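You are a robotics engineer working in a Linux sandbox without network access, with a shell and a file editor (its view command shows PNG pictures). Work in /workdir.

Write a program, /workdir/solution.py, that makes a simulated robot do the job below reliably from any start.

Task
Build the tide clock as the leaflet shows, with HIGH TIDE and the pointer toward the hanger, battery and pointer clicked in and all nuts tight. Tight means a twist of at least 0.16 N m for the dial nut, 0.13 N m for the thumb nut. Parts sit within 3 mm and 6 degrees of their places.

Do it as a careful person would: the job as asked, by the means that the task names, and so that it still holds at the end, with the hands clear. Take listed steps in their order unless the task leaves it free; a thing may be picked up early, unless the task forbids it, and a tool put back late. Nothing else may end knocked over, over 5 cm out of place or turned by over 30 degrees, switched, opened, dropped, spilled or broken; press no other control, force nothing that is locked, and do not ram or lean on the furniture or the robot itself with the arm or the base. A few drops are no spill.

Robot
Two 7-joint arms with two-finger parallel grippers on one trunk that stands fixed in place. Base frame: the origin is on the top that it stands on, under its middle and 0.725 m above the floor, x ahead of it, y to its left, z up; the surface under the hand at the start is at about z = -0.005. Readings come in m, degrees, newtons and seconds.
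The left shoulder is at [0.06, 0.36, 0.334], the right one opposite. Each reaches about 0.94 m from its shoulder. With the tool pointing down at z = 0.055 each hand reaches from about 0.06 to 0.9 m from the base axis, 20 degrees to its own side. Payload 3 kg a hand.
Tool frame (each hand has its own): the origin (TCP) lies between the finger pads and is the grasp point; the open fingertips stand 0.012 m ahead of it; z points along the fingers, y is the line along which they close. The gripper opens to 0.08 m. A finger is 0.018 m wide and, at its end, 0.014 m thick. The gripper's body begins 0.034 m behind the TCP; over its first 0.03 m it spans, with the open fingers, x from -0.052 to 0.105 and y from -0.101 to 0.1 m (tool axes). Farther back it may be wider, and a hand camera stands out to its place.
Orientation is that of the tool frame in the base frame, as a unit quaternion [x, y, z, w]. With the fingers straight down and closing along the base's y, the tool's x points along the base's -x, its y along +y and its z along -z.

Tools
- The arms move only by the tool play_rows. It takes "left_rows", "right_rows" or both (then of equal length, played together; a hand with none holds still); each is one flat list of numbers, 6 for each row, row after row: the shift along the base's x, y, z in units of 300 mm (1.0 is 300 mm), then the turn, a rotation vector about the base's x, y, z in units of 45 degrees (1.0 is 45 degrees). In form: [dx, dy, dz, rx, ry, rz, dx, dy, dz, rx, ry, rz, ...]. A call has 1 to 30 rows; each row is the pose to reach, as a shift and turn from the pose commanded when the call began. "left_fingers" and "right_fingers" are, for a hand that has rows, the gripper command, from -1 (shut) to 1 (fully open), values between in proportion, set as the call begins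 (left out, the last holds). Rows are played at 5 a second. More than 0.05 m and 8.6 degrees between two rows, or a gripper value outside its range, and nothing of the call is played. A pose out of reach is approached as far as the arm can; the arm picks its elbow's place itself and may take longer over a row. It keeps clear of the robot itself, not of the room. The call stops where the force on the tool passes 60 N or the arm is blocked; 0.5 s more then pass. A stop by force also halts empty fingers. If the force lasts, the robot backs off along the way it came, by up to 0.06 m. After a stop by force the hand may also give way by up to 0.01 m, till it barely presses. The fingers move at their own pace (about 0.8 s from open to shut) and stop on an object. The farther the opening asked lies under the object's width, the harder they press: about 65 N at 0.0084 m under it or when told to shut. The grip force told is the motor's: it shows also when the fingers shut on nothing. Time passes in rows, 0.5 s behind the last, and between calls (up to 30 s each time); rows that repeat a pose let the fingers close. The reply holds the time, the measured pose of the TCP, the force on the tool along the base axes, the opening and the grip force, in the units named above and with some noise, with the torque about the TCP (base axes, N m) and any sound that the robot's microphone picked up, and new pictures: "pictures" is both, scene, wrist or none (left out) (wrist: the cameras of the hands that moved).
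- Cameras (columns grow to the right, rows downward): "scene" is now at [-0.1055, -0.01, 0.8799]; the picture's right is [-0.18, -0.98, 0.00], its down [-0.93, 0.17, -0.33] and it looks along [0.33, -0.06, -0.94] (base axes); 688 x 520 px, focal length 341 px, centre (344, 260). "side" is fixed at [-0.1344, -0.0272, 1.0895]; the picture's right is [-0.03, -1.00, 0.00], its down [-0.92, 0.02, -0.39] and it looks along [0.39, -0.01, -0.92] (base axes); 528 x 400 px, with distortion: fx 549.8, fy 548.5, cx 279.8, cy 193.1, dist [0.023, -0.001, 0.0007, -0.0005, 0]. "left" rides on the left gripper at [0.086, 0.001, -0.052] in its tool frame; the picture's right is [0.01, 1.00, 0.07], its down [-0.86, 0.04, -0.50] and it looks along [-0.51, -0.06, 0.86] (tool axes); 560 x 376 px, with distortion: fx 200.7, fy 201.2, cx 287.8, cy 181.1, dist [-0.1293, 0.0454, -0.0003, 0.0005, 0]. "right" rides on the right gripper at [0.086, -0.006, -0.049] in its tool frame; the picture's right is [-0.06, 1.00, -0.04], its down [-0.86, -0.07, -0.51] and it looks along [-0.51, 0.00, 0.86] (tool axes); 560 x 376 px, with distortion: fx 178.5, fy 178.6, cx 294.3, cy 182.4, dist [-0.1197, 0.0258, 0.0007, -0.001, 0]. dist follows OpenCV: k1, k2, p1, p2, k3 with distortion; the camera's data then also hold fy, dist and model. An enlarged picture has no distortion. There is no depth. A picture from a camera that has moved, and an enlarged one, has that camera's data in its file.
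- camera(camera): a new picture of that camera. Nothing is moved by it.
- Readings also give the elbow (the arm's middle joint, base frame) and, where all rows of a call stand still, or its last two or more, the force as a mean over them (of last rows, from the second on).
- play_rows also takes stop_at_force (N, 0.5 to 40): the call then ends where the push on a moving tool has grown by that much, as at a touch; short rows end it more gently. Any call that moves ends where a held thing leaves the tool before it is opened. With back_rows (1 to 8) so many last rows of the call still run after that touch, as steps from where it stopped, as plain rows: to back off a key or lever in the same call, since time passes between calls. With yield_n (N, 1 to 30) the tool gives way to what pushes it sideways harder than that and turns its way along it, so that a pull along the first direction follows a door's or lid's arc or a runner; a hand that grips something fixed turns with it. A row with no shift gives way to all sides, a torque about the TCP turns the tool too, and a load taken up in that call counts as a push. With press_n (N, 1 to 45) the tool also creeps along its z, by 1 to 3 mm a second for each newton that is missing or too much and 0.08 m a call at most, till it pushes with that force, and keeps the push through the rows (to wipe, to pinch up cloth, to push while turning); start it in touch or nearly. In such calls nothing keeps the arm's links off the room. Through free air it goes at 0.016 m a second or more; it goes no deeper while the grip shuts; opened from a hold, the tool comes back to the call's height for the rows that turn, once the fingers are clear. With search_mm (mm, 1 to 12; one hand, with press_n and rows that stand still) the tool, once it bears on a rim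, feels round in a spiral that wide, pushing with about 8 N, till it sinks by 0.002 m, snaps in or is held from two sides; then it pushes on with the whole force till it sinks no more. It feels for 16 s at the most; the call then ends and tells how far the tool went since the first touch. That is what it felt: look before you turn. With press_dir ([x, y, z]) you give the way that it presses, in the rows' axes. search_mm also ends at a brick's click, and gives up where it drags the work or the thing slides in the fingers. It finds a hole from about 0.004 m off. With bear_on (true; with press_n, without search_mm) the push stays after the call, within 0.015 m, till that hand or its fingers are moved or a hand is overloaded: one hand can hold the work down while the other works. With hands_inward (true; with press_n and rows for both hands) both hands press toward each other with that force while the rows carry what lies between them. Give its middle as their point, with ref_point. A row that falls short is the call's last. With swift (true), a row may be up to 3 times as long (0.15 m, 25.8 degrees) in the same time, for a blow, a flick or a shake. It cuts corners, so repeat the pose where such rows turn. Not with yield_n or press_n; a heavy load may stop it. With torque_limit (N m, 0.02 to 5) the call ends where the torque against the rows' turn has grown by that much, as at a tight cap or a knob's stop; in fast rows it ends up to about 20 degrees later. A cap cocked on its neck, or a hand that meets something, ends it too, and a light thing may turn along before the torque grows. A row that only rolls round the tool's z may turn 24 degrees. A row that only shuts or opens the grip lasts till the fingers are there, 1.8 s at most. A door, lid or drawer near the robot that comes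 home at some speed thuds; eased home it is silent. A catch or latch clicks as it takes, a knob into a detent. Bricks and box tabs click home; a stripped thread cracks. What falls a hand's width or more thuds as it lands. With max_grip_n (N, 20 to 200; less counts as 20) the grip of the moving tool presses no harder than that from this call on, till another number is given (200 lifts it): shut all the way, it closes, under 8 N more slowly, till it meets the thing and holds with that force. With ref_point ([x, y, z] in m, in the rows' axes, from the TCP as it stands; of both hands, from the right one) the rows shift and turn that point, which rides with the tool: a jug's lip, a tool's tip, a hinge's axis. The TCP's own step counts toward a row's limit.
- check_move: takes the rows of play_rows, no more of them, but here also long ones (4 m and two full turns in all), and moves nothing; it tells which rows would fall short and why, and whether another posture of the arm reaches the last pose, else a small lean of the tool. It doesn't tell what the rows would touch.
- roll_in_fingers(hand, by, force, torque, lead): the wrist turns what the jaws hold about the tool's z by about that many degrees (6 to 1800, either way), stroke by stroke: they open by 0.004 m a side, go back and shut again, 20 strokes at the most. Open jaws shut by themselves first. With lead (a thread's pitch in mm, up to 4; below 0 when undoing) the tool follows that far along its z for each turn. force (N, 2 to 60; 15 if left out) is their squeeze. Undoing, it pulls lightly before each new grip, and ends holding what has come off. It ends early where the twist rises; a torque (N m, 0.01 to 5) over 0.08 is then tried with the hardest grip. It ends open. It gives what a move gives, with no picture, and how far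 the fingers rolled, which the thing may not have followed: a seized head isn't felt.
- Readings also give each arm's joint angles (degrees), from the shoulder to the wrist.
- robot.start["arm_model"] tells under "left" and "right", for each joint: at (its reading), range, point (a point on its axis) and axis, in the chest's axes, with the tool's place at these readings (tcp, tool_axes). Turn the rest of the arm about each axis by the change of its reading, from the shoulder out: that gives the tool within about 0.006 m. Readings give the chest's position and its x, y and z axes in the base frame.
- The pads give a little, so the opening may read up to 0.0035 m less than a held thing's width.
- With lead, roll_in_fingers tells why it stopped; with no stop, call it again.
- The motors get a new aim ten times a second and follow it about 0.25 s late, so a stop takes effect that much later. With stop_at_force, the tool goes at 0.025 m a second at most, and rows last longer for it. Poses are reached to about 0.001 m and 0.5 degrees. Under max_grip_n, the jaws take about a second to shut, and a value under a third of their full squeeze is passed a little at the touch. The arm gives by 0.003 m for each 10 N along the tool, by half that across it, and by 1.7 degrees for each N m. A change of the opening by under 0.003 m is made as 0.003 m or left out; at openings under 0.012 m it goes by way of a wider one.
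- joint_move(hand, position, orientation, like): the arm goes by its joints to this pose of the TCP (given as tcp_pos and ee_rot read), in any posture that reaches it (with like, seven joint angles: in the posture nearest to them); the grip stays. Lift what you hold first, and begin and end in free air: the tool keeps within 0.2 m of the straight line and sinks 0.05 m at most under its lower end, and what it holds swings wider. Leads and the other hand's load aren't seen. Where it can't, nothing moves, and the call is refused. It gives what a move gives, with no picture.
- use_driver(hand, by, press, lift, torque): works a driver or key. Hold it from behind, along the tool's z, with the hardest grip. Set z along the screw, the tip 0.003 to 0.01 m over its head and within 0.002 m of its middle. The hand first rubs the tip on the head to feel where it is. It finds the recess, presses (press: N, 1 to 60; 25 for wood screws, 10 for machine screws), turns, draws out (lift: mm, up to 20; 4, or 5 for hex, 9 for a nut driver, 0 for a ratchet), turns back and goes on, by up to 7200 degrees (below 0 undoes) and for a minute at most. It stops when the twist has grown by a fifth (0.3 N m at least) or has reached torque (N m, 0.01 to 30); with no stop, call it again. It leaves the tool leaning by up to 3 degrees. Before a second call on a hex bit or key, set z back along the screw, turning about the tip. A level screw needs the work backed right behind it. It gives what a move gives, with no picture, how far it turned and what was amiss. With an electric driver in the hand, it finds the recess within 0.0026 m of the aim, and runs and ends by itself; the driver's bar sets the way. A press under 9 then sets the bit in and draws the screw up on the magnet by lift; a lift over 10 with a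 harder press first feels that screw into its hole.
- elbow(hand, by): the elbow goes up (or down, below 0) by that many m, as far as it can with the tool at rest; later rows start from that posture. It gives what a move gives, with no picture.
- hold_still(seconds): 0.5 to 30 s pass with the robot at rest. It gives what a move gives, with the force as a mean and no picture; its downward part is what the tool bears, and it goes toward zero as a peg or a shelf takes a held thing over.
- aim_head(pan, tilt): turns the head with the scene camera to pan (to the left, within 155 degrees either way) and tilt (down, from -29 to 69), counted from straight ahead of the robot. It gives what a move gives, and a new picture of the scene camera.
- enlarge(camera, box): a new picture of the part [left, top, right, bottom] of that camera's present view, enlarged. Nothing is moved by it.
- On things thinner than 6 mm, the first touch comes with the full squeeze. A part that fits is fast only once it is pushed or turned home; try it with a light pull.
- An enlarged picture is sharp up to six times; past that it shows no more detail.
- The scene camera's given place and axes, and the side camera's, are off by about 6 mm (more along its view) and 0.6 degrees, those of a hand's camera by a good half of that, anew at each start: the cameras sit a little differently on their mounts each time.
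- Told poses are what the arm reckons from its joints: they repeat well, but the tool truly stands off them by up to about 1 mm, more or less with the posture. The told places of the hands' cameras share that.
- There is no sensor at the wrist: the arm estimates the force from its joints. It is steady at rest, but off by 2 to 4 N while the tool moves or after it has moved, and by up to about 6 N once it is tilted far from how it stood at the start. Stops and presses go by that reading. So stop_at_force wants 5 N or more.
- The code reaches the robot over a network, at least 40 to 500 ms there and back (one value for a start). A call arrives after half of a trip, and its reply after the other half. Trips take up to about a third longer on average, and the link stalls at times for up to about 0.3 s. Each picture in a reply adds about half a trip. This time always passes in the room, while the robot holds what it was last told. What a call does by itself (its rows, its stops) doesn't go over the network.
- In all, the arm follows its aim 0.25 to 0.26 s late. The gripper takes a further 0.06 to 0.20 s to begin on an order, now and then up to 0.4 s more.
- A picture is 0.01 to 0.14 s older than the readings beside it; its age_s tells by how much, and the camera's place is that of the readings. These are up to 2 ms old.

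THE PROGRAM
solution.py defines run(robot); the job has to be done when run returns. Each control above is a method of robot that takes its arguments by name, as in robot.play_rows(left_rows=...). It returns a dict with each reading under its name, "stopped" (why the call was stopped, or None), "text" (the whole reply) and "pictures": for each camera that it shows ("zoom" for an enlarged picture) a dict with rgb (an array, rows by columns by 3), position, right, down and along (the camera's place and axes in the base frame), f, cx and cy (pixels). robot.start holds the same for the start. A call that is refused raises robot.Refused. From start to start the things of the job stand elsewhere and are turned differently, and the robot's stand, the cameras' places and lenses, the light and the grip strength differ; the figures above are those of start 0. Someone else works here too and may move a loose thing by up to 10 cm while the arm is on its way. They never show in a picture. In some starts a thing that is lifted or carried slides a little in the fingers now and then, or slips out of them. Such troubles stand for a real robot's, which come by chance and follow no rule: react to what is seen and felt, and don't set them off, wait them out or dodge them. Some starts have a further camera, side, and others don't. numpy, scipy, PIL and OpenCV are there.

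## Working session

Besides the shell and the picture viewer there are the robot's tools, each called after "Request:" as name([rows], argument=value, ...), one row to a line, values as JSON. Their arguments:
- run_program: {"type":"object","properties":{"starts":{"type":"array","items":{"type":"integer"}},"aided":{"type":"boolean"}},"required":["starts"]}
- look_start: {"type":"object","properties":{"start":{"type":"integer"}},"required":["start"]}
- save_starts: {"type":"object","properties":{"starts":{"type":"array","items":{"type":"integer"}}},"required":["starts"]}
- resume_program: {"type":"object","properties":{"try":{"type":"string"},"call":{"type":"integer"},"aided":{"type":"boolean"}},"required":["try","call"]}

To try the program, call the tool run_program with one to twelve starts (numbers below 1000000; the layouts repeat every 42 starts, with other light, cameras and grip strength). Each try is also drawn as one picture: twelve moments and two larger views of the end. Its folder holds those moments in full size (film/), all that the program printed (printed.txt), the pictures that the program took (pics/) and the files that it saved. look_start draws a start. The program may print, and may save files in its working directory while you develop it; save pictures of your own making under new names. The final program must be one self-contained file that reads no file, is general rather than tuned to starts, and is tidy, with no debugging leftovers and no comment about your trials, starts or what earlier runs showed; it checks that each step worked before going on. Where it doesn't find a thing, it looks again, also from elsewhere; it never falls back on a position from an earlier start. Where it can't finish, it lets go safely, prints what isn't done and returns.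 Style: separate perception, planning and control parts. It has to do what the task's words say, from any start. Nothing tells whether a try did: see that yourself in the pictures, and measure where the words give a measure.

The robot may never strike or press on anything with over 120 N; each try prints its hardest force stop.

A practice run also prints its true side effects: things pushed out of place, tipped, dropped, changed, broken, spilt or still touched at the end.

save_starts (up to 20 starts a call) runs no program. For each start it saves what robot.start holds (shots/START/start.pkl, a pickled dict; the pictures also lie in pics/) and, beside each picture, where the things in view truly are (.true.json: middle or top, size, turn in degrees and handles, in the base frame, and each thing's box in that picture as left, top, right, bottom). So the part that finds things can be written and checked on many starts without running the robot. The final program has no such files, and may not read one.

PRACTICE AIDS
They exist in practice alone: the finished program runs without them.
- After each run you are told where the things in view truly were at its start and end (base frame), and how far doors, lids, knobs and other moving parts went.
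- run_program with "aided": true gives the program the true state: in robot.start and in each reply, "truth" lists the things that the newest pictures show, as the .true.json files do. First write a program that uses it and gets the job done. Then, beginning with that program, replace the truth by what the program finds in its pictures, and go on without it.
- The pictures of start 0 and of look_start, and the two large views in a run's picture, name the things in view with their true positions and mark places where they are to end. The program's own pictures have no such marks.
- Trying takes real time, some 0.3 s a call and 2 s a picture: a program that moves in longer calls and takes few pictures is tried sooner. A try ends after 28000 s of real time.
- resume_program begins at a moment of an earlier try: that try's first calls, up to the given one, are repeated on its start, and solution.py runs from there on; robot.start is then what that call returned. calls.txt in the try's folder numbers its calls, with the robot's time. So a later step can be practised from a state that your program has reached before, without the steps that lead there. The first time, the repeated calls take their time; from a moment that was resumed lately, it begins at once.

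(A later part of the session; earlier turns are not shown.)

```bash
cd /workdir; cat src/g_room.py src/m_look.py
```

```text
# ======================================================================================
# Planning: room to move
# ======================================================================================

UPPER_ARM, FOREARM, WRIST_OFFSET, HAND_LENGTH = 0.327, 0.393, 0.088, 0.207
MIDDLE_TWIST = {"left": 135.0, "right": 225.0}
TWIST_RANGE = 156.0
FINGERTIP = 0.012
ROW_SHIFT, ROW_TURN = 0.044, 7.5


def skin(shape, spacing):
    """Points in metres all over the boxes of a shape."""
    points = []
    for low, high in shape.boxes:
        grid = lattice(*(np.linspace(a, b, math.ceil((b - a) / spacing) + 1) for a, b in zip(low, high)))
        points.append(grid[((grid == low) | (grid == high)).any(axis=1)])
    return np.vstack(points) * MM


PALM_SKIN = skin(PALM, 16)


@lru_cache(maxsize=None)
def finger_skin(opening):
    return skin(draw_fingers(opening), 7)


def lean_and_yaw(R):
    """Splits a tool orientation into its lean from straight down (a rotation vector) and its yaw."""
    lean = unit(np.cross(-UP, R[:, 2])) * math.degrees(math.acos(np.clip(-R[2, 2], -1, 1)))
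    return lean, bearing(turn(-lean) @ R[:, 0])


class Posture:
    """Roughly how an arm stands, elbow up, with its tool at a pose."""

    def __init__(self, hand, pose):
        self.shoulder = SHOULDERS[hand]
        self.pose = pose
        flange = pose.apply((0, 0, -HAND_LENGTH))
        self.swing = bearing(flange - self.shoulder)
        self.lean, yaw = lean_and_yaw(pose.R)
        self.twist = wrap(yaw - self.swing - MIDDLE_TWIST[hand])
        self.yaw = self.swing + MIDDLE_TWIST[hand] + self.twist
        self.wrist = flange - WRIST_OFFSET * unit(np.cross(pose.R[:, 2], heading(self.swing + 90)))
        self.stretch = np.linalg.norm(self.wrist - self.shoulder)

    @property
    def possible(self):
        return 0.176 < self.stretch < 0.716 and abs(self.twist) < TWIST_RANGE

    @property
    def strain(self):
        """0 for an easy posture, about 1 for each joint that nears its limit."""
        return (max(0.0, 0.25 - self.stretch) / 0.04 + max(0.0, self.stretch - 0.62) / 0.08
                + max(0.0, abs(self.twist) - 125) / 30)

    def links(self):
        """Centres and radii of balls that cover the arm behind the gripper."""
        way = unit(self.wrist - self.shoulder)
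        along = np.clip((UPPER_ARM ** 2 - FOREARM ** 2 + self.stretch ** 2) / (2 * self.stretch), -UPPER_ARM, UPPER_ARM)
        elbow = (self.shoulder + way * along
                 + np.cross(way, heading(self.swing + 90)) * math.sqrt(UPPER_ARM ** 2 - along ** 2))
        centres = [*self.pose.apply(lattice(0, 0, (-0.13, -0.19, -0.25))), self.wrist, (self.wrist + elbow) / 2, elbow]
        return np.array(centres), vec(0.07, 0.055, 0.055, 0.1, 0.09, 0.1)

    def polar(self):
        offset = self.pose.p - self.shoulder
        return vec(math.hypot(*offset[:2]), bearing(offset), self.pose.p[2], self.yaw, *self.lean[:2])


def from_polar(hand, polar):
    radius, swing, z, yaw, *lean = polar
    return Pose(SHOULDERS[hand] + radius * heading(swing), turn((*lean, 0)) @ pointing_down(yaw)).at_height(z)


def straight(start, end, shift=ROW_SHIFT):
    """Rows from one pose to another in a straight line."""
    count = math.ceil(max(np.linalg.norm(end.p - start.p) / shift,
                          np.linalg.norm(turn_between(start.R, end.R)) / ROW_TURN, 0.5))
    return [start.toward(end, (k + 1) / count) for k in range(count)]


def sweep(hand, corners):
    """Rows along a line of polar coordinates about the arm's own foot, which keeps the wrist in its range."""
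    rows = []
    for a, b in zip(corners, corners[1:]):
        step = b - a
        length = math.hypot(step[0], max(a[0], b[0]) * math.radians(step[1]), step[2])
        count = math.ceil(max(length / ROW_SHIFT, (abs(step[3]) + 1.5 * np.linalg.norm(step[4:])) / ROW_TURN))
        rows += [from_polar(hand, a + step * (k + 1) / count) for k in range(count)]
    return rows


@dataclass
class Bulk:
    """What moves with a hand: its fingers at an opening, and a held body, placed in the tool frame."""
    opening: float
    load: Body = None

    @cached_property
    def fingers(self):
        return finger_skin(round(self.opening / MM))

    @cached_property
    def points(self):
        return np.vstack([self.fingers, self.load.edges]) if self.load else self.fingers


class Room:
    """What is known to stand where."""

    def __init__(self, table):
        self.table = table
        self.walls = Body(draw_walls(table.depth / MM, table.width / MM), table.pose)
        self.size = 1.0
        self.leaflet = None
        self.clock = None
        self.loose = []
        self.fitted = {}

    @property
    def level(self):
        return self.table.pose.p[2]

    @property
    def things(self):
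        return [*filter(None, [self.clock]), *self.loose]

    @property
    def fixtures(self):
        return [TRUNK, *filter(None, [self.leaflet])]

    def screens(self, but=None):
        """The things that may hide another one; the rest does not, as things lie in it."""
        return [thing.body for thing in self.things if thing is not but and thing.kind is not REST]

    def supposing(self, thing, body):
        """The room as it would be with a loose thing lying as another body, or with None, without it."""
        room = copy(self)
        room.loose = [other for other in self.loose if other is not thing] + ([Thing(thing.kind, body)] if body else [])
        return room

    def height(self, drawn):
        """The height in the room of a height in the case's drawing."""
        return self.level + drawn * self.size * MM

    def correct(self, offset, size):
        """Shifts and scales all that is known, once a hand has measured the case more exactly."""
        self.size = size
        self.table.pose = self.table.pose.shifted(offset)
        self.walls, self.leaflet = self.walls.shifted(offset), self.leaflet.shifted(offset)
        for thing in self.things:
            thing.body = Body(thing.body.shape, thing.body.pose.shifted(offset), size)

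    def seated(self, seat):
        """The body of a part where it sits, or where it is to sit."""
        play = self.fitted[SEATS[0]][0] * (1, 1, 0) if seat.on_shaft else 0
        place, yaw = self.fitted.get(seat, (vec(*seat.place) + play, seat.lead))
        clock = self.clock.body
        return Body(seat.kind.shape, Pose.upright(clock.to_room(place), clock.pose.yaw + yaw), self.size)

    def gap(self, seat):
        """How far a part in the clock still stands above its seat."""
        return (self.fitted[seat][0][2] - seat.place[2]) * self.size * MM

    def set_gap(self, seat, gap):
        self.build_in(seat, self.seated(seat).shifted(UP * (gap - self.gap(seat))))

    def skew(self, seat):
        """How far a part in the clock is turned from the way that it was meant to point."""
        return self.fitted[seat][1] - seat.lead

    def clock_without(self, left_out=None):
        """The case with the parts in it as one body."""
        shape = draw_case(("brass", 52)) if any(seat.kind is RING for seat in self.fitted) else draw_case()
        for seat, (place, yaw) in self.fitted.items():
            if seat is not left_out:
                shape.join(seat.kind.shape, place, yaw)
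        return Body(shape, self.clock.body.pose, self.size)

    def build_in(self, seat, body):
        """Notes that a part sits in the clock as this body, or with None that it does not."""
        self.fitted.pop(seat, None)
        if body:
            yaw = wrap(body.pose.yaw - self.clock.body.pose.yaw, seat.kind.symmetry) if seat.kind.symmetry else 0.0
            place = self.clock.body.to_drawing(body.pose.p)
            place[:2] = seat.place[:2] + np.clip(place - seat.place, -PLAY, PLAY)[:2]
            self.fitted[seat] = (place, yaw)
        self.clock.body = self.clock_without()
        self.clock.kind = replace(CASE, shape=self.clock.body.shape)

    def clearance(self, hand, poses, bulk, handled=None):
        """The least gap between the arm and the room at any of some tool poses; the fingers may touch one thing."""
        tips = np.vstack([pose.apply(bulk.points) for pose in poses])
        palm = np.vstack([pose.apply(PALM_SKIN) for pose in poses])
        whole = np.vstack([tips, palm])
        centres, radii = map(np.concatenate, zip(*(Posture(hand, pose).links() for pose in poses)))
        if palm[:, 2].min() < self.level + 2.5 * MM:
            return 0.0
        gaps = [POST.distance(whole).min() / 2 + 0.0035, (POST.distance(centres, 0.15) - radii).min() / 2 + 0.015]
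        for side, body in COLUMNS.items():
            gaps.append(body.distance(whole).min() / 2)
            if side != hand:
                gaps.append((body.distance(centres, 0.15) - radii).min() / 2 + 0.004)
        for body in filter(None, (self.walls, self.leaflet)):
            gaps += [body.distance(whole).min() - 0.014, (body.distance(centres, 0.15) - radii).min()]
        fingers = Body(draw_fingers(round(bulk.opening / MM)), min(poses, key=lambda pose: pose.p[2]))
        for thing in self.things:
            cradles = handled and thing.kind is REST and flat_distance(thing.body.pose.p, handled.body.pose.p) < 0.022
            if thing is handled or cradles:
                gaps.append(thing.body.distance(palm).min())
            else:
                gaps += [thing.body.distance(whole).min(), fingers.distance(thing.body.edges).min()]
        return min(gaps)

    def travel_height(self, pose, bulk):
        """The TCP height at which the hand and its load pass over everything that lies on the table."""
        hanging = pose.p[2] - pose.apply(np.vstack([bulk.points, PALM_SKIN]))[:, 2].min()
        return self.height(CASE.shape.height) + 0.014 + hanging

    def routes(self, hand, start, end, bulk):
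        """Ways from one pose to another that keep clear of the room, the shorter ones first."""
        a, b = Posture(hand, start).polar(), Posture(hand, end).polar()
        lowest = max(self.travel_height(start, bulk), self.travel_height(end, bulk))
        ends = [pose.at_height(max(pose.p[2], lowest)) for pose in (start, end)]
        needed = min(0.012, self.clearance(hand, ends, bulk)) - 0.002
        for extra in (0.0, 0.07, 0.15, 0.25):
            up, down = a.copy(), b.copy()
            up[2], down[2] = max(a[2], lowest + extra), max(b[2], lowest + extra)
            front = Posture(hand, Pose(vec(0.3, SHOULDERS[hand][1] / 6, 0), start.R)).polar()
            detours = [[], [np.r_[up[:2], down[2:]]], [np.r_[down[:2], up[2:]]],
                       [np.r_[down[0], up[1], down[2:]]], [np.r_[up[0], down[1], up[2:]]],
                       [np.r_[front[:2], up[2:]], np.r_[front[:2], down[2:]]]]
            for detour in detours:
                rows = sweep(hand, [a, up, *detour, down, b]) or [end]
                if self.clearance(hand, [*ends, *(row for row in rows if row.p[2] > lowest - 1e-5)], bulk) >= needed:
                    yield rows

    def parking_places(self, hand):
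        """Poses high over an arm's own side of the table, the ones furthest out of the way first."""
        inward = -np.sign(SHOULDERS[hand][1])
        places = [from_polar(hand, (radius, swing, 0.53, swing + 180, 0, 0))
                  for swing in inward * np.arange(0, 70, 10) for radius in (0.34, 0.40, 0.46)]
        return sorted(places, key=lambda place: -min(self.clearance(hand, [place], Bulk(0.08)), 0.02))


# ======================================================================================
# Control: looking
# ======================================================================================

HEAD_TILES = list(itertools.product(((-0.1, 0.36), (0.26, 0.78)), ((-0.68, 0.08), (-0.08, 0.64))))
OUT_OF_THE_HEADS_SIGHT = [(0.19, -0.47), (0.33, -0.54), (0.11, 0.0), (0.19, 0.47), (0.33, 0.54)]
SEARCH_DISC = Shape().circle(100, 0, 16).tube(0, 100, 0, 1)


class Lookout:
    """Takes the pictures that keep the room's map true, and lets one arm at a time into the room."""

    def __init__(self, robot, room, arms):
        self.robot, self.room, self.arms = robot, room, arms
        self.head = None
        self.doubts = []

    def colours(self, camera, view, screens=()):
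        room = self.room
        places = room.table.places(0.008)
        places = places[view.shows(view.project(places))]
        for body in room.fixtures + [thing.body for thing in room.things]:
            places = places[body.distance(places + UP * 0.002) > 0.012]
        if len(places) > 20:
            camera.tone = main_tone(tones(view.sample(view.project(places))), camera.tone)
        tone = main_tone(tones(view.smooth[::8, ::8]).reshape(-1, 3)) if camera.tone is None else camera.tone
        return Colours(view, tone, [*room.fixtures, *screens])

    def missing(self, kind):
        wanted = 1 if kind is REST else sum(seat.kind is kind and seat not in self.room.fitted for seat in SEATS)
        return wanted - sum(thing.kind is kind for thing in self.room.loose)

    def gather(self, pictures):
        """Adds the missing loose things that some pictures show, the large ones first."""
        room, places = self.room, self.room.table.places(0.003)
        for kind in KINDS:
            if self.missing(kind) <= 0:
                continue
            seen = [thing for colours in pictures for thing in spot(kind, colours, places, room.size)]
            for thing, doubt in itertools.product(seen, self.doubts):
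                if doubt.kind is kind and flat_distance(doubt.body.pose.p, thing.body.pose.p) < 0.02:
                    thing.score *= 0.85
            while self.missing(kind) > 0 and (best := surest(seen)):
                room.loose.append(best)
                seen = [thing for thing in seen if flat_distance(thing.body.pose.p, best.body.pose.p) > 0.015]
                for colours in pictures:
                    colours.hide(best.body)

    def find_clock(self, overview):
        """Finds the case, with whatever is in it, from the head; at first its size is open, too."""
        room = self.room
        kind, sizes = (room.clock.kind, [room.size]) if room.clock else (CASE, [1.0, 0.9, 0.95, 1.05, 1.1])
        seen = []
        for place in overview.peaks(kind.shape, room.table.places(0.006), sizes[0], 3):
            colours = self.colours(self.head, self.head.look(ORIGIN, place[None], 0.15))
            seen += [(thing, colours.view) for size in sizes for thing in spot(kind, colours, patch(place, 0.021, 0.003), size, 1)]
            if surest((thing for thing, _ in seen), 0.75):
                break
        clock = surest(thing for thing, _ in seen)
        if not clock:
            raise Setback("the case is not to be seen")
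        if not room.clock:
            clock.body = fit(clock.body, [dict(seen)[clock]], freedom(yaw=3, size=0.03), reach=(2, 1, 0.6)).body
        room.clock, room.size = clock, clock.body.size

    def survey(self):
        """Maps the table anew from the head, with both arms out of the way."""
        room = self.room
        for arm in self.arms.values():
            arm.park()
        if not self.head:
            self.head = Camera(self.robot, "scene", self.robot.aim_head(pan=0, tilt=69)["pictures"]["scene"], ORIGIN)
        overview = self.colours(self.head, self.head.look(ORIGIN))
        if not room.leaflet:
            room.leaflet = find_leaflet(overview, room.table)
            overview.hide(room.leaflet)
        self.find_clock(overview)
        room.loose = []
        self.gather([self.colours(self.head, self.head.look(ORIGIN, lattice(xs, ys, room.level)), [room.clock.body])
                     for xs, ys in HEAD_TILES])

    def search_table(self, kind):
        """Looks over the table with the hands' cameras until a missing thing turns up."""
        room = self.room
        places = np.vstack([[(x, y, room.level) for x, y in OUT_OF_THE_HEADS_SIGHT],
                            *(lattice((0.05, 0.22, 0.39, 0.56), y, room.level) for y in np.arange(-0.54, 0.55, 0.18))])
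        for place in places[room.table.covers(places, -0.04)]:
            if any(fixture.distance(place[None] + UP * 0.01)[0] < 0 for fixture in room.fixtures):
                continue
            arm = self.use("left" if place[1] > 0.01 else "right")
            disc = Body(SEARCH_DISC, Pose(place))
            if self.hover_over(arm, disc, arm.aim):
                self.gather([self.colours(arm.camera, arm.look(disc.edges, 0.02), room.screens())])
            if any(thing.kind is kind for thing in room.loose):
                return

    def find(self, kind):
        if not any(thing.kind is kind for thing in self.room.loose):
            self.search_table(kind)
        thing = surest((thing for thing in self.room.loose if thing.kind is kind), 0)
        if not thing:
            raise Setback(f"the {kind.name} is nowhere to be seen")
        return thing

    def use(self, hand):
        """Gives the room to one arm."""
        arm = self.arms[hand]
        for other in self.arms.values():
            if other is not arm:
                other.park()
        if not arm.calibrated:
            self.calibrate(arm)
        return arm

    def hover_over(self, arm, body, like, opening=None, distance=None, slant=0):
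        bulk = replace(arm.bulk, opening=opening or arm.opening)
        poses = viewpoints(self.room, arm.hand, arm.camera, body, like, bulk, distance, slant)
        return any(arm.travel(pose, opening) for pose in itertools.islice(poses, 10))

    def find_again(self, arm, thing, view, span, least):
        """Tells whether a view shows a thing within a span of its known place with some score, and notes where."""
        room = self.room
        colours = self.colours(arm.camera, view, room.screens(thing))
        kind = thing.kind if arm.calibrated else replace(thing.kind, heights=(0, -7, 7, -14, 14))
        seen = spot(kind, colours, patch(thing.body.pose.at_height(room.level).p, span, 0.003), room.size, 2)
        if thing is room.clock:
            seen.append(confirm(kind, colours, thing.body, (-3, 0, 3)))
        found = surest(seen, least)
        if found:
            thing.body, thing.score = found.body, found.score
        return bool(found)

    def study(self, arm, thing, like, opening=None, distance=None):
        """Looks down on a thing from close by, following it if it has been moved, and returns that view."""
        slant = 0
        for _ in range(4):
            if not self.hover_over(arm, thing.body, like, opening, distance, slant):
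                raise Setback(f"the {arm.hand} hand cannot get a look at the {thing.kind.name}")
            view = arm.look(thing.body.edges, 0.022)
            if self.find_again(arm, thing, view, 0.021, 0.45):
                return view
            if not self.find_again(arm, thing, arm.look(), 0.135, 0.53):
                if slant:
                    break
                slant, distance = 30, 0.24
        self.doubts.append(thing)
        raise Setback(f"the {thing.kind.name} is not where it was seen")

    def touch_rim(self, arm):
        """The height at which the shut fingers meet the case's rim, or the ring on it, and that height in the drawing."""
        room = self.room
        drawn = RIM_HEIGHT + sum(seat.kind.shape.height for seat in room.fitted if seat.kind is RING)
        for angle in sorted((90, 270, 45, 135, 225, 315), key=lambda a: abs(wrap(a + room.clock.body.pose.yaw, 180)), reverse=True):
            point = room.clock.body.to_room(74 * heading(angle) + UP * drawn)
            for pose in poses_to_press(room, arm.hand, point, room.clock.body.pose.yaw + angle + vec(0, 180)):
                if arm.travel(pose.raised(0.018), 0.0) and arm.feel_down(pose.p[2] - 0.018):
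                    return arm.pose.p[2] - FINGERTIP, drawn
        raise Setback(f"the {arm.hand} hand did not meet the case's rim")

    def calibrate(self, arm):
        """Finds how a hand's camera truly sits, and the table's height and the parts' size, on the case."""
        room, clock = self.room, self.room.clock
        known, views, sightings = clock.body.pose.p, [], []
        middle = bearing(known - SHOULDERS[arm.hand]) + MIDDLE_TWIST[arm.hand]
        sense = np.sign(Posture(arm.hand, arm.aim).twist) or 1
        for twist, distance in ((110, None), (20, 0.16), (-70, 0.24), (-130, 0.16)):
            views.append(self.study(arm, clock, Pose(known, pointing_down(middle + sense * twist)), 0.0, distance))
            sightings.append(clock.body)
            clock.body = clock.body.at_height(room.level)
        found = fit_camera(sightings, views, room.level, 0.004)
        if not found:
            raise Setback("the pictures of the case do not agree")
        clock.body = found.body
        touched, drawn = self.touch_rim(arm)
        arm.rise()
        found = fit_camera(sightings, [*views, arm.look(clock.body.edges, 0.006)], touched - drawn * found.body.size * MM, 0.0)
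        if not found:
            raise Setback("the case does not stand where the hand felt it")
        offset = found.body.pose.p - known
        if any(other.calibrated for other in self.arms.values()) or np.linalg.norm(offset) > 0.025:
            offset = offset * (0, 0, 1)
        room.correct(offset, found.body.size)
        self.head.error = self.head.error + np.r_[offset @ self.head.mount.R, 0, 0, 0]
        clock.body, arm.camera.error, arm.calibrated = found.body, found.camera_error, True

    def fix_clock(self, view, screens, by_movement=False):
        """Makes the clock's place exact by the edges of the case alone, or of the movement alone."""
        room, clock = self.room, self.room.clock
        pieces = [replace(clock.body, shape=CASE.shape), *(room.seated(seat) for seat in SEATS if seat in room.fitted)]
        guide, turns = (pieces.pop(1), [0]) if by_movement else (pieces.pop(0), [0, -1.5, 1.5])
        found = best_fit([guide.swung(angle) for angle in turns], [view], freedom(xy=0.6 * MM, z=0.5 * MM, yaw=max(turns) / 2),
                         [*screens, *pieces], reach=(0.8, 0.4, 0.25), bias=0.12)
        if found.score() > 0.45:
            exact = view.slide(found.body, guide.pose.p[2]).pose @ guide.pose.inverse() @ clock.body.pose
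            clock.body = clock.body.at(Pose.upright(exact.p, exact.yaw))

    def track_clock(self, arm, screens=()):
        """Tells whether the clock is still about where it was, and notes its exact place."""
        clock = self.room.clock
        view = arm.look(clock.body.edges, 0.006)
        body = search(clock.body, view, 3 * MM, (0, -2, 2), screens, cells=4)
        found = fit(body, [view], freedom(z=1 * MM, yaw=2), screens)
        if found.score() < 0.4:
            return False
        clock.body = view.slide(found.body, self.room.level)
        self.fix_clock(view, screens)
        return True

    def line_up(self, arm, seat):
        """Measures, in one picture, how the load sits in the fingers and where that stands which is to take it."""
        room, carried, tool = self.room, arm.carried, arm.pose
        view = arm.look(np.vstack([carried.edges, room.seated(seat).edges]), 0.008)
        view.screens, screens = [arm.fingers], [room.clock.body]
        turning = 3 * bool(seat.kind.symmetry)
        found = fit(carried, [view], freedom(xy=0.5 * MM, z=0.5 * MM, tilt=0.5, yaw=turning), screens, reach=(0.8, 0.4, 0.25))
        if found.score() < 0.7:
            guesses = [search(carried, view, 6 * MM, screens=screens)]
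            guesses += [carried.swung(angle, tool.p, axis) for axis in tool.R.T[:2] for angle in (-8, -5, -2.5, 2.5, 5, 8)]
            slid = best_fit(guesses, [view], freedom(xy=2 * MM, z=2 * MM, tilt=3, yaw=turning), screens, pivot=tool.p)
            found = slid if slid.score() > found.score() + 0.1 else found
        if found.score() < 0.35:
            return False
        arm.load.body = carried.at(tool.inverse() @ found.body.pose)
        if found.body.pose.p[2] > room.height(seat.entry):
            self.fix_clock(view, [found.body], seat.on_shaft)
        return True

    def inspect(self, arm, seat):
        """Looks at a part in the clock, from several sides if need be, and notes how it sits or that it is not there."""
        room = self.room
        for aside in (0, 90, -180):
            self.study(arm, room.clock, arm.aim.nudged(vec(0, 0, 0, 0, 0, aside)))
            self.track_clock(arm, [room.seated(seat)])
            part, screens = room.seated(seat), [room.clock_without(seat)]
            view = arm.look(part.edges, 0.01)
            turns = sorted(range(-18, 19, 3), key=abs) if seat.kind.symmetry else [0]
            found = fit(search(part, view, 3 * MM, turns, screens, cells=6), [view], freedom(z=0.7 * MM, yaw=max(turns)), screens)
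            if found.score() > 0.4 and flat_distance(found.body.pose.p, part.pose.p) < 3.5 * MM:
                return room.build_in(seat, view.slide(found.body, part.pose.p[2]))
        room.build_in(seat, None)
        raise Setback(f"the {seat.name} is not in its place")

    def watch_turning(self, arm, seat, most):
        """How far the clock has turned with the nut that the hand is on, in degrees clockwise."""
        room, clock = self.room, self.room.clock
        body, nut = room.clock_without(seat), room.seated(seat)
        view = arm.look(body.edges, 0.004)
        turns = {0.0, likeliest_turn(body, nut.pose.p, np.arange(4, -most - 6, -1.0), view, [nut])}
        found = best_fit([body.swung(angle, nut.pose.p) for angle in turns], [view], freedom(z=1 * MM, yaw=2), [nut])
        if found.score() < 0.3:
            raise Setback("the clock has moved away under the hand")
        clock.body = clock.body.at(view.slide(found.body, room.level).pose)
        return wrap(body.pose.yaw - found.body.pose.yaw)

    def gauge_nut(self, arm, seat):
        """How far the nut between the fingers seems to stand above its seat."""
        room = self.room
        nut, known = room.seated(seat), room.clock_without(seat)
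        view = arm.look(nut.edges, 0.016)
        clock = fit(known, [view], freedom(xy=1 * MM), [nut], reach=(0.8, 0.4, 0.25)).body
        guesses = [nut.shifted(clock.pose.p - known.pose.p + UP * rise) for rise in vec(0, -1, 1) * MM]
        found = best_fit(guesses, [view], freedom(xy=0.0, z=1 * MM), [clock], reach=(0.5, 0.3, 0.2))
        return room.gap(seat) + found.body.pose.p[2] - nut.pose.p[2]
```

```bash
cd /workdir; cat src/h_plan.py src/p_job.py
```

```text
# ======================================================================================
# Planning: looks, grips and strokes
# ======================================================================================

FETCH_PITCHES = (0, 20, 35, 48, 51, 54, -10, -21, -30)
SLACK_TO_TAKE, SLACK_TO_LEAVE = 9 * MM, 4 * MM


def tool_pose(body, grip):
    """The tool's pose for a grip; a pitched hand holds with the lower corners of its pads."""
    R = pointing_down(grip.yaw, grip.pitch)
    pad = vec(-5.5 * np.sign(grip.pitch), 0, 9) * MM
    above_tips = (3 * abs(R[2, 2]) + 3.5 * abs(R[2, 0])) * MM
    return body.pose @ Pose(vec(*grip.spot) * body.size * MM + UP * above_tips - R @ pad, R)


def column(room, pose, bulk):
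    """Poses from one near the table straight up to the height of travel."""
    top = max(room.travel_height(pose, bulk) - pose.p[2], 0.0)
    return [pose.raised(height) for height in (0, min(top, 0.012), min(top, 0.03), top)]


def effort(room, hand, poses, bulk, handled=None, roomy=0.006):
    """How awkward some tool poses are for an arm: 0 if easy and roomy, endless if they cannot be had."""
    postures = [Posture(hand, pose) for pose in poses]
    if not all(posture.possible for posture in postures):
        return math.inf
    gap = room.clearance(hand, poses, bulk, handled)
    return max(posture.strain for posture in postures) + 2 * max(0.0, 1 - gap / roomy) if gap > 0 else math.inf


@dataclass
class Move:
    """A thing is to be taken with a grip to a goal, which is in the clock or else on the table."""
    hand: str
    grip: Grip
    thing: Thing
    goal: Body
    into_clock: bool
    cost: float

    @property
    def key(self):
        return self.hand, self.grip, self.into_clock

    @property
    def width(self):
        return self.grip.width * self.goal.size * MM

    def fills(self, opening):
        """Whether fingers that shut to an opening have the thing between them."""
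        return max(self.width - 4.5 * MM, 1 * MM) < opening < self.width + 2.5 * MM


def grip_effort(room, hand, body, grip, slack, handled, roomy):
    bulk = Bulk(grip.width * body.size * MM + slack)
    return effort(room, hand, column(room, tool_pose(body, grip), bulk), bulk, handled, roomy)


def moves_into_clock(room, thing, seat):
    """Ways to put a thing straight into its seat."""
    goal = room.seated(seat).at_height(room.height(seat.landing))
    goals = [goal.swung(angle) for angle in range(0, 360, thing.kind.symmetry or 15)]
    body, known, moves = thing.body, {}, []
    cramp = {hand: stroke_effort(room, hand, seat) if seat.kind in (DIAL_NUT, THUMB_NUT) else 0.0 for hand in HANDS}
    for hand, grip in itertools.product(HANDS, thing.lie.grips):
        taking = grip.cost + cramp[hand] + grip_effort(room, hand, body, grip, SLACK_TO_TAKE, thing, 0.008)
        if taking == math.inf:
            continue
        options, twist = [], Posture(hand, tool_pose(body, grip)).twist
        for target in goals:
            pose = tool_pose(target, grip)
            key = (hand, *pose.p.round(3), round(pose.yaw))
            if key not in known:
                known[key] = grip_effort(room, hand, target, grip, SLACK_TO_LEAVE, thing, 0.004), Posture(hand, pose).twist
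            leaving, end_twist = known[key]
            options.append(Move(hand, grip, thing, target, True, taking + leaving + abs(end_twist - twist) / 900))
        moves.append(min(options, key=lambda move: move.cost))
    return [move for move in moves if move.cost < math.inf]


def free_places(room, hand, thing):
    """Places on the table with room for a thing and the fingers round it, the best for an arm first."""
    places = room.table.places(0.02)
    places = places[room.table.covers(places, thing.body.radius + 0.03) & (places[:, 0] > 0.14)]
    bodies = room.fixtures + [other.body for other in room.things if other is not thing]
    gaps = np.min([body.distance(places + UP * 0.002, 0.3) for body in bodies], axis=0) - thing.body.radius
    stretch = {side: np.abs(np.linalg.norm((places - SHOULDERS[side])[:, :2], axis=1) - 0.5) for side in HANDS}
    merit = np.minimum(gaps, 0.05) - np.maximum(stretch[hand] - 0.14, 0) - 0.05 * sum(stretch.values())
    merit[gaps < 0.008] = -np.inf
    while merit.max() > -np.inf:
        best = places[merit.argmax()]
        merit[np.linalg.norm(places - best, axis=1) < 0.06] = -np.inf
        yield best


def resting_places(room, hand, thing, grip):
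    """Bodies as which a thing held with a grip can be set on the table, the best first."""
    awkward = []
    for place in itertools.islice(free_places(room, hand, thing), 12):
        easy = bearing(place - SHOULDERS[hand]) + 180 - grip.yaw
        for angle in (0, 40, -40, 80, -80, 120, -120, 180):
            body = thing.body.at(Pose.upright(place, easy + angle))
            if grip.righting:
                body = body.swung(grip.righting, axis=body.pose.R[:, 1])
                body = body.shifted(UP * (room.level - body.edges[:, 2].min()))
            cost = grip_effort(room, hand, body, grip, SLACK_TO_TAKE, thing, 0.012)
            if cost < 1.0:
                yield body
            elif cost < 2.5:
                awkward.append(body)
    yield from awkward


def settled(room, kind, body):
    """The body of a thing once it has been let go on the table."""
    return Body(kind.shape, Pose.upright(body.pose.p, body.pose.yaw).at_height(room.level), body.size)


def moves_to_table(room, thing, serves):
    """Ways to set a thing down, on its feet, at some place that serves a purpose, as judged on the room it leaves."""
    holds = []
    for hand, plain in itertools.product(HANDS, thing.lie.spare_grips or thing.lie.grips):
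        for grip in [plain] if plain.righting else [replace(plain, pitch=pitch) for pitch in FETCH_PITCHES]:
            cost = abs(grip.pitch) / 40 + grip_effort(room, hand, thing.body, grip, SLACK_TO_TAKE, thing, 0.008)
            if cost < math.inf:
                holds.append((cost, hand, grip))
    for cost, hand, grip in sorted(holds, key=lambda hold: hold[0]):
        for body in itertools.islice(resting_places(room, hand, thing, grip), 12):
            if grip.righting or serves(room.supposing(thing, settled(room, thing.kind, body))):
                yield Move(hand, grip, thing, body, False, cost)
                break


def moves_to_fetch(room, thing, seat):
    """Ways to fetch a thing out of an awkward place to one from which it can be put into its seat."""
    return moves_to_table(room, thing, lambda after: moves_into_clock(after, after.loose[-1], seat))


def moves_to_make_room(room, thing, seat):
    """Ways to take aside another loose thing that keeps the hands from this one."""
    def serves(after):
        return moves_into_clock(after, thing, seat) or any(moves_to_fetch(after, thing, seat))

    for other in room.loose:
        if other is not thing and other.body.distance(thing.body.edges, 0.2).min() < 0.15 and serves(room.supposing(other, None)):
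            yield from moves_to_table(room, other, serves)


def viewpoints(room, hand, camera, body, like, bulk, distance, slant):
    """Tool poses from which a hand's camera sees a whole body, best at a slant from above and turned like a given one."""
    centre = (body.edges.min(axis=0) + body.edges.max(axis=0)) / 2
    radius = np.linalg.norm(body.edges - centre, axis=1).max() + 0.012
    distance = distance or max(0.14, 1.8 * radius)
    spare = max(0.0, camera.half_angle - math.degrees(math.atan2(radius, distance)))
    wanted, options = Posture(hand, like), []
    for angle, pitch, further in itertools.product(range(-180, 180, 30), (0, 20, 35, 48, -20), (1.0, 1.4)):
        R = pointing_down(wanted.yaw + angle, pitch)
        for aside in {float(np.clip(30 - pitch - slant, -spare, spare)), 0.0}:
            sight = R @ turn((0, aside, 0)) @ camera.mount.R[:, 2]
            eye = centre - sight * distance * further
            pose = Pose(eye - R @ camera.mount.p, R)
            posture = Posture(hand, pose)
            cost = (abs(math.degrees(math.acos(-sight[2])) - slant) / 40 + abs(posture.twist - wanted.twist) / 120
                    + 2 * (further - 1) + np.linalg.norm(posture.lean - wanted.lean) / 25 + posture.strain)
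            line = np.linspace(centre + UP * 0.01, eye, 16)
            if posture.possible and all(fixture.distance(line).min() > 0 for fixture in room.fixtures):
                options.append((cost, pose))
    for _, pose in sorted(options, key=lambda option: option[0]):
        if pose.p[2] > room.level + 0.04 and room.clearance(hand, column(room, pose, bulk), bulk) > 0.012:
            yield pose


def poses_to_press(room, hand, point, yaws):
    """Tool poses that put the shut fingertips on a point of the clock, the best first."""
    poses = [Pose(point + UP * FINGERTIP, pointing_down(yaw)) for yaw in yaws]
    costs = [effort(room, hand, column(room, pose, Bulk(0)), Bulk(0), room.clock) + k / 50 for k, pose in enumerate(poses)]
    return [poses[k] for k in np.argsort(costs) if costs[k] < math.inf]


def stroke_range(room, hand, point, opening):
    """The widest run of tool yaws, as its lowest and highest, through which a hand can roll about a point."""
    middle = bearing(point - SHOULDERS[hand]) + MIDDLE_TWIST[hand]
    yaws = middle + np.arange(-150, 151, 7.5)

    def clear(yaw):
        pose = Pose(point, pointing_down(yaw))
        return Posture(hand, pose).possible and room.clearance(hand, [pose], Bulk(opening), room.clock) > 0.002

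    runs = [list(run) for free, run in itertools.groupby(yaws, clear) if free]
    run = max(runs, key=len, default=[middle])
    return run[0], run[-1]


def stroke_effort(room, hand, seat):
    """How awkward it is for a hand to screw down a nut: 0 if it has room for long strokes."""
    grip = seat.kind.grips[0]
    low, high = stroke_range(room, hand, tool_pose(room.seated(seat), grip).p, grip.width * room.size * MM + SLACK_TO_TAKE)
    return max(0.0, 150 - (high - low)) / 30 if high - low >= 60 else math.inf


# ======================================================================================
# Control: the job
# ======================================================================================

CLICK_FORCES = (10, 17, 24, 31, 38, 44, 50, 54)
PROBE_OFFSETS = np.vstack([np.zeros((2, 3)), around(0.8, 0, 5), around(1.6, 0, 8)]) * MM
TRIES_PER_STEP = 8


class Builder:
    """Puts the parts into the clock, one at a time."""

    def __init__(self, robot):
        self.robot = robot
        self.room = Room(find_table(View(robot.start["pictures"]["scene"], np.zeros(6)), NOMINAL_LEVEL))
        self.arms = {hand: Arm(robot, hand, self.room) for hand in HANDS}
        self.lookout = Lookout(robot, self.room, self.arms)
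        self.move = None
        self.tried = []
        self.fast = False

    def candidates(self, thing, seat):
        """Moves for a thing, the best first; a change of hands counts against a move, and so do failed tries."""
        def cost(move):
            arm = self.arms[move.hand]
            return move.cost + 0.6 * arm.parked + 0.4 * (not arm.calibrated) + self.tried.count(move.key)

        def untired(moves):
            return itertools.islice((move for move in moves if self.tried.count(move.key) < 3), 30)

        direct = sorted(moves_into_clock(self.room, thing, seat), key=cost)
        yield from (move for move in direct if cost(move) < 4)
        yield from untired(moves_to_fetch(self.room, thing, seat))
        yield from (move for move in direct if cost(move) >= 4)
        yield from untired(moves_to_make_room(self.room, thing, seat))

    def within_reach(self, move):
        arm, bulk = self.lookout.use(move.hand), Bulk(move.width + SLACK_TO_TAKE)
        taking, leaving = tool_pose(move.thing.body, move.grip), tool_pose(move.goal, move.grip)
        onward = next(self.room.routes(arm.hand, taking, leaving, bulk), None)
        return bool(onward and arm.way(taking, bulk, onward))

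    def choose(self, thing, seat):
        """A move that the robot can make, planned on a close look by the hand that is to make it, and that look."""
        studied = view = None
        for _ in range(4):
            move = next(filter(self.within_reach, self.candidates(thing, seat)), None)
            if not move:
                break
            if studied == (move.hand, move.thing):
                self.tried.append(move.key)
                return move, view
            studied, like = (move.hand, move.thing), tool_pose(move.thing.body, move.grip)
            view = self.lookout.study(self.arms[move.hand], move.thing, like, move.width + SLACK_TO_TAKE)
        raise Setback(f"no hand can get at the {thing.kind.name}")

    def hover(self, arm, thing):
        """Brings the open fingers over a thing."""
        move = self.move
        height = max(thing.body.top + 0.004 - thing.body.to_room(move.grip.spot)[2], 0.016)
        if not arm.travel(tool_pose(thing.body, move.grip).raised(height), move.width + SLACK_TO_TAKE):
            raise Setback(f"there is no way to the {thing.kind.name}")

    def grasp(self, arm, thing):
        pose = tool_pose(thing.body, self.move.grip)
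        arm.go(pose.at_height(arm.aim.p[2]))
        if arm.feel_down(pose.p[2], 2.5 * MM):
            raise Setback(f"the fingers met something above the {thing.kind.name}")
        arm.set_fingers(0.0)
        if not self.move.fills(arm.opening):
            raise Setback(f"the fingers did not close on the {thing.kind.name}")

    def take(self, arm, thing, from_above):
        self.hover(arm, thing)
        thing.body, score = triangulate(thing, self.room.level, from_above, arm.look(thing.body.edges, 0.012))
        if score < 0.35:
            raise Setback(f"the {thing.kind.name} is no longer under the hand")
        self.grasp(arm, thing)
        held = thing.body.at(arm.pose.inverse() @ thing.body.pose)
        arm.load = Thing(thing.kind, held.shifted(held.to_room(self.move.grip.spot) * (0, -1, 0)))
        self.room.loose.remove(thing)
        arm.rise()

    def let_go(self, arm):
        arm.ease_off()
        arm.set_fingers(self.move.width + SLACK_TO_LEAVE)
        arm.load = None
        arm.rise(0.02)

    def set_down(self, arm, first=()):
        """Puts the load on the table, at the first free place where nothing turns out to lie under it."""
        room, taken = self.room, []
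        for goal in itertools.chain(first, resting_places(room, arm.hand, arm.load, self.move.grip), [self.move.thing.body]):
            pose = tool_pose(goal, self.move.grip)
            if any(flat_distance(goal.pose.p, place) < 0.03 for place in taken) or not arm.travel(pose.raised(0.022)):
                continue
            arm.feel_down(pose.p[2] - 0.006)
            if arm.pose.p[2] < pose.p[2] + 0.004 or len(taken) == 2:
                room.loose.append(Thing(arm.load.kind, settled(room, arm.load.kind, goal)))
                return self.let_go(arm)
            taken.append(goal.pose.p)
            arm.rise()
        raise Setback(f"there is no free place for the {arm.load.kind.name}")

    def seat_pose(self, arm, seat, height):
        """The tool's pose that holds the load upright over its seat, its foot at a height in the case's drawing."""
        wanted, held = self.room.seated(seat).pose, arm.load.body.pose
        planned, symmetry = self.move.goal.pose.yaw, seat.kind.symmetry
        yaw = planned + wrap(wanted.yaw - planned, symmetry) if symmetry else planned
        foot = wanted.at_height(self.room.height(height)).p
        R = turn((0, 0, yaw)) @ held.R.T if symmetry else pointing_down(yaw + self.move.grip.yaw)
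        return Pose(foot - R @ held.p, R)

    def line_up(self, arm, seat):
        if not self.move.fills(arm.opening) or not self.lookout.line_up(arm, seat):
            raise Setback(f"the {seat.name} has slipped in the fingers")

    def bring_over(self, arm, seat):
        for _ in range(3):
            if not arm.travel(self.seat_pose(arm, seat, CASE.shape.height).raised(0.018)):
                raise Setback(f"there is no way to the clock with the {seat.name}")
            if self.lookout.track_clock(arm):
                return self.line_up(arm, seat)
            self.lookout.study(arm, self.room.clock, arm.aim)
        raise Setback("the clock is not under the hand")

    def lower_into(self, arm, seat):
        """Lowers the load until it rests inside its seat; if it stops higher, lines it up anew and tries a little aside."""
        wide = seat.kind in (DIAL, RING)
        for offset in PROBE_OFFSETS:
            arm.go(self.seat_pose(arm, seat, seat.entry + 5))
            self.line_up(arm, seat)
            arm.go(self.seat_pose(arm, seat, seat.entry + 3).shifted(offset))
            if not arm.feel_down(self.seat_pose(arm, seat, seat.place[2] - 4).p[2], 1 * MM):
                break
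            if wide:
                self.line_up(arm, seat)
            if arm.carried.pose.p[2] < self.room.height(seat.inside) and (arm.carried.pose.tilt < 3.5 or not wide):
                return
            if not self.lookout.track_clock(arm):
                break
        raise Setback(f"the {seat.name} does not go into its place")

    def push_home(self, arm, z):
        """Presses harder and harder until something clicks or the tool is down at a height."""
        unloaded = arm.force - UP * TOUCH_FORCE
        for force in CLICK_FORCES:
            if not arm.heard_click and arm.pose.p[2] > z:
                arm.push(-force * UP, unloaded)

    def press_in(self, arm, seat):
        """Clicks in a part that lies on its catch, with the tips of the shut fingers."""
        room, part = self.room, self.room.seated(seat)
        top = part.to_room(vec(0, -4 * (seat.kind is BATTERY), seat.kind.shape.height)) - UP * room.gap(seat)
        for pose in poses_to_press(room, arm.hand, top, part.pose.yaw + vec(90, 270)):
            if arm.travel(pose.raised(0.026), 0.0):
                arm.go(pose.raised(0.01))
                arm.feel_down(pose.p[2] - 2 * MM)
                self.push_home(arm, pose.p[2] - 1.5 * MM)
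                home = arm.heard_click or arm.pose.p[2] < pose.p[2] + 1.5 * MM
                arm.rise(0.02)
                return home
        return False

    def fasten(self, arm, seat):
        """Clicks a part in or screws it down, if it needs that, lets go of it, and notes whether it is fast."""
        if seat.kind in (DIAL_NUT, THUMB_NUT):
            arm.load = None
            self.fast = Screwing(self.lookout, arm, seat, self.move).run()
            self.let_go(arm)
        else:
            if arm.load and seat.kind is POINTER:
                self.push_home(arm, arm.pose.p[2] - 3 * MM)
            if arm.load:
                self.let_go(arm)
            self.fast = seat.kind not in (BATTERY, POINTER) or arm.heard_click or self.press_in(arm, seat)
        if self.fast:
            self.room.set_gap(seat, 0.0)

    def straighten(self, arm, seat):
        """Turns a part on the shaft until it points the right way."""
        part = Thing(seat.kind, self.room.seated(seat))
        self.hover(arm, part)
        self.grasp(arm, part)
        arm.go(tool_pose(part.body.swung(-self.room.skew(seat)), self.move.grip))
        self.let_go(arm)

    def insert(self, seat):
        """Brings a part from the table into its seat and fastens it."""
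        room = self.room
        for _ in range(4):
            self.move, view = self.choose(self.lookout.find(seat.kind), seat)
            arm = self.arms[self.move.hand]
            self.take(arm, self.move.thing, view)
            if self.move.into_clock:
                break
            self.set_down(arm, [self.move.goal])
        else:
            raise Setback(f"the {seat.name} cannot be taken so that it fits")
        self.bring_over(arm, seat)
        arm.heard_click = self.fast = False
        self.lower_into(arm, seat)
        room.build_in(seat, room.seated(seat).at_height(arm.carried.pose.p[2]))
        self.fasten(arm, seat)

    def fit_part(self, seat):
        """Puts a part in, and mends what a look at it shows, until it sits true and fast."""
        if seat not in self.room.fitted:
            self.insert(seat)
        arm = self.lookout.use(self.move.hand)
        for most_skew in (3.0, 3.0, 5.5, 5.5):
            self.lookout.inspect(arm, seat)
            if seat.kind in (DIAL, POINTER) and abs(self.room.skew(seat)) > most_skew:
                self.straighten(arm, seat)
            elif not self.fast:
                self.fasten(arm, seat)
            else:
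                return self.tried.clear()
        raise Setback(f"the {seat.name} does not sit as it should")

    def free_hands(self):
        """Leaves both hands empty, open and above the table."""
        for arm in self.arms.values():
            if arm.parked:
                continue
            if arm.load and self.move.fills(arm.opening):
                arm.rise()
                self.set_down(arm)
            elif self.move:
                self.let_go(arm)

    def attempt(self, step):
        """Does a step, starting over with a new survey after a setback; tells whether it got done."""
        for again in range(TRIES_PER_STEP):
            try:
                if again:
                    self.free_hands()
                    self.lookout.survey()
                step()
                return True
            except (Setback, self.robot.Refused) as setback:
                print(f"Setback: {setback}")
        return False

    def begin(self):
        for arm in self.arms.values():
            arm.play(straight(arm.aim, arm.aim.at_height(max(arm.aim.p[2], 0.36))))
        self.lookout.survey()

    def finish(self):
        self.free_hands()
        for arm in self.arms.values():
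            arm.park()


def run(robot):
    builder = Builder(robot)
    undone = list(SEATS)
    if builder.attempt(builder.begin):
        while undone and builder.attempt(lambda: builder.fit_part(undone[0])):
            undone.pop(0)
    builder.attempt(builder.finish)
    print("Not done: " + ", ".join(seat.name for seat in undone) if undone else "The tide clock is built.")
```

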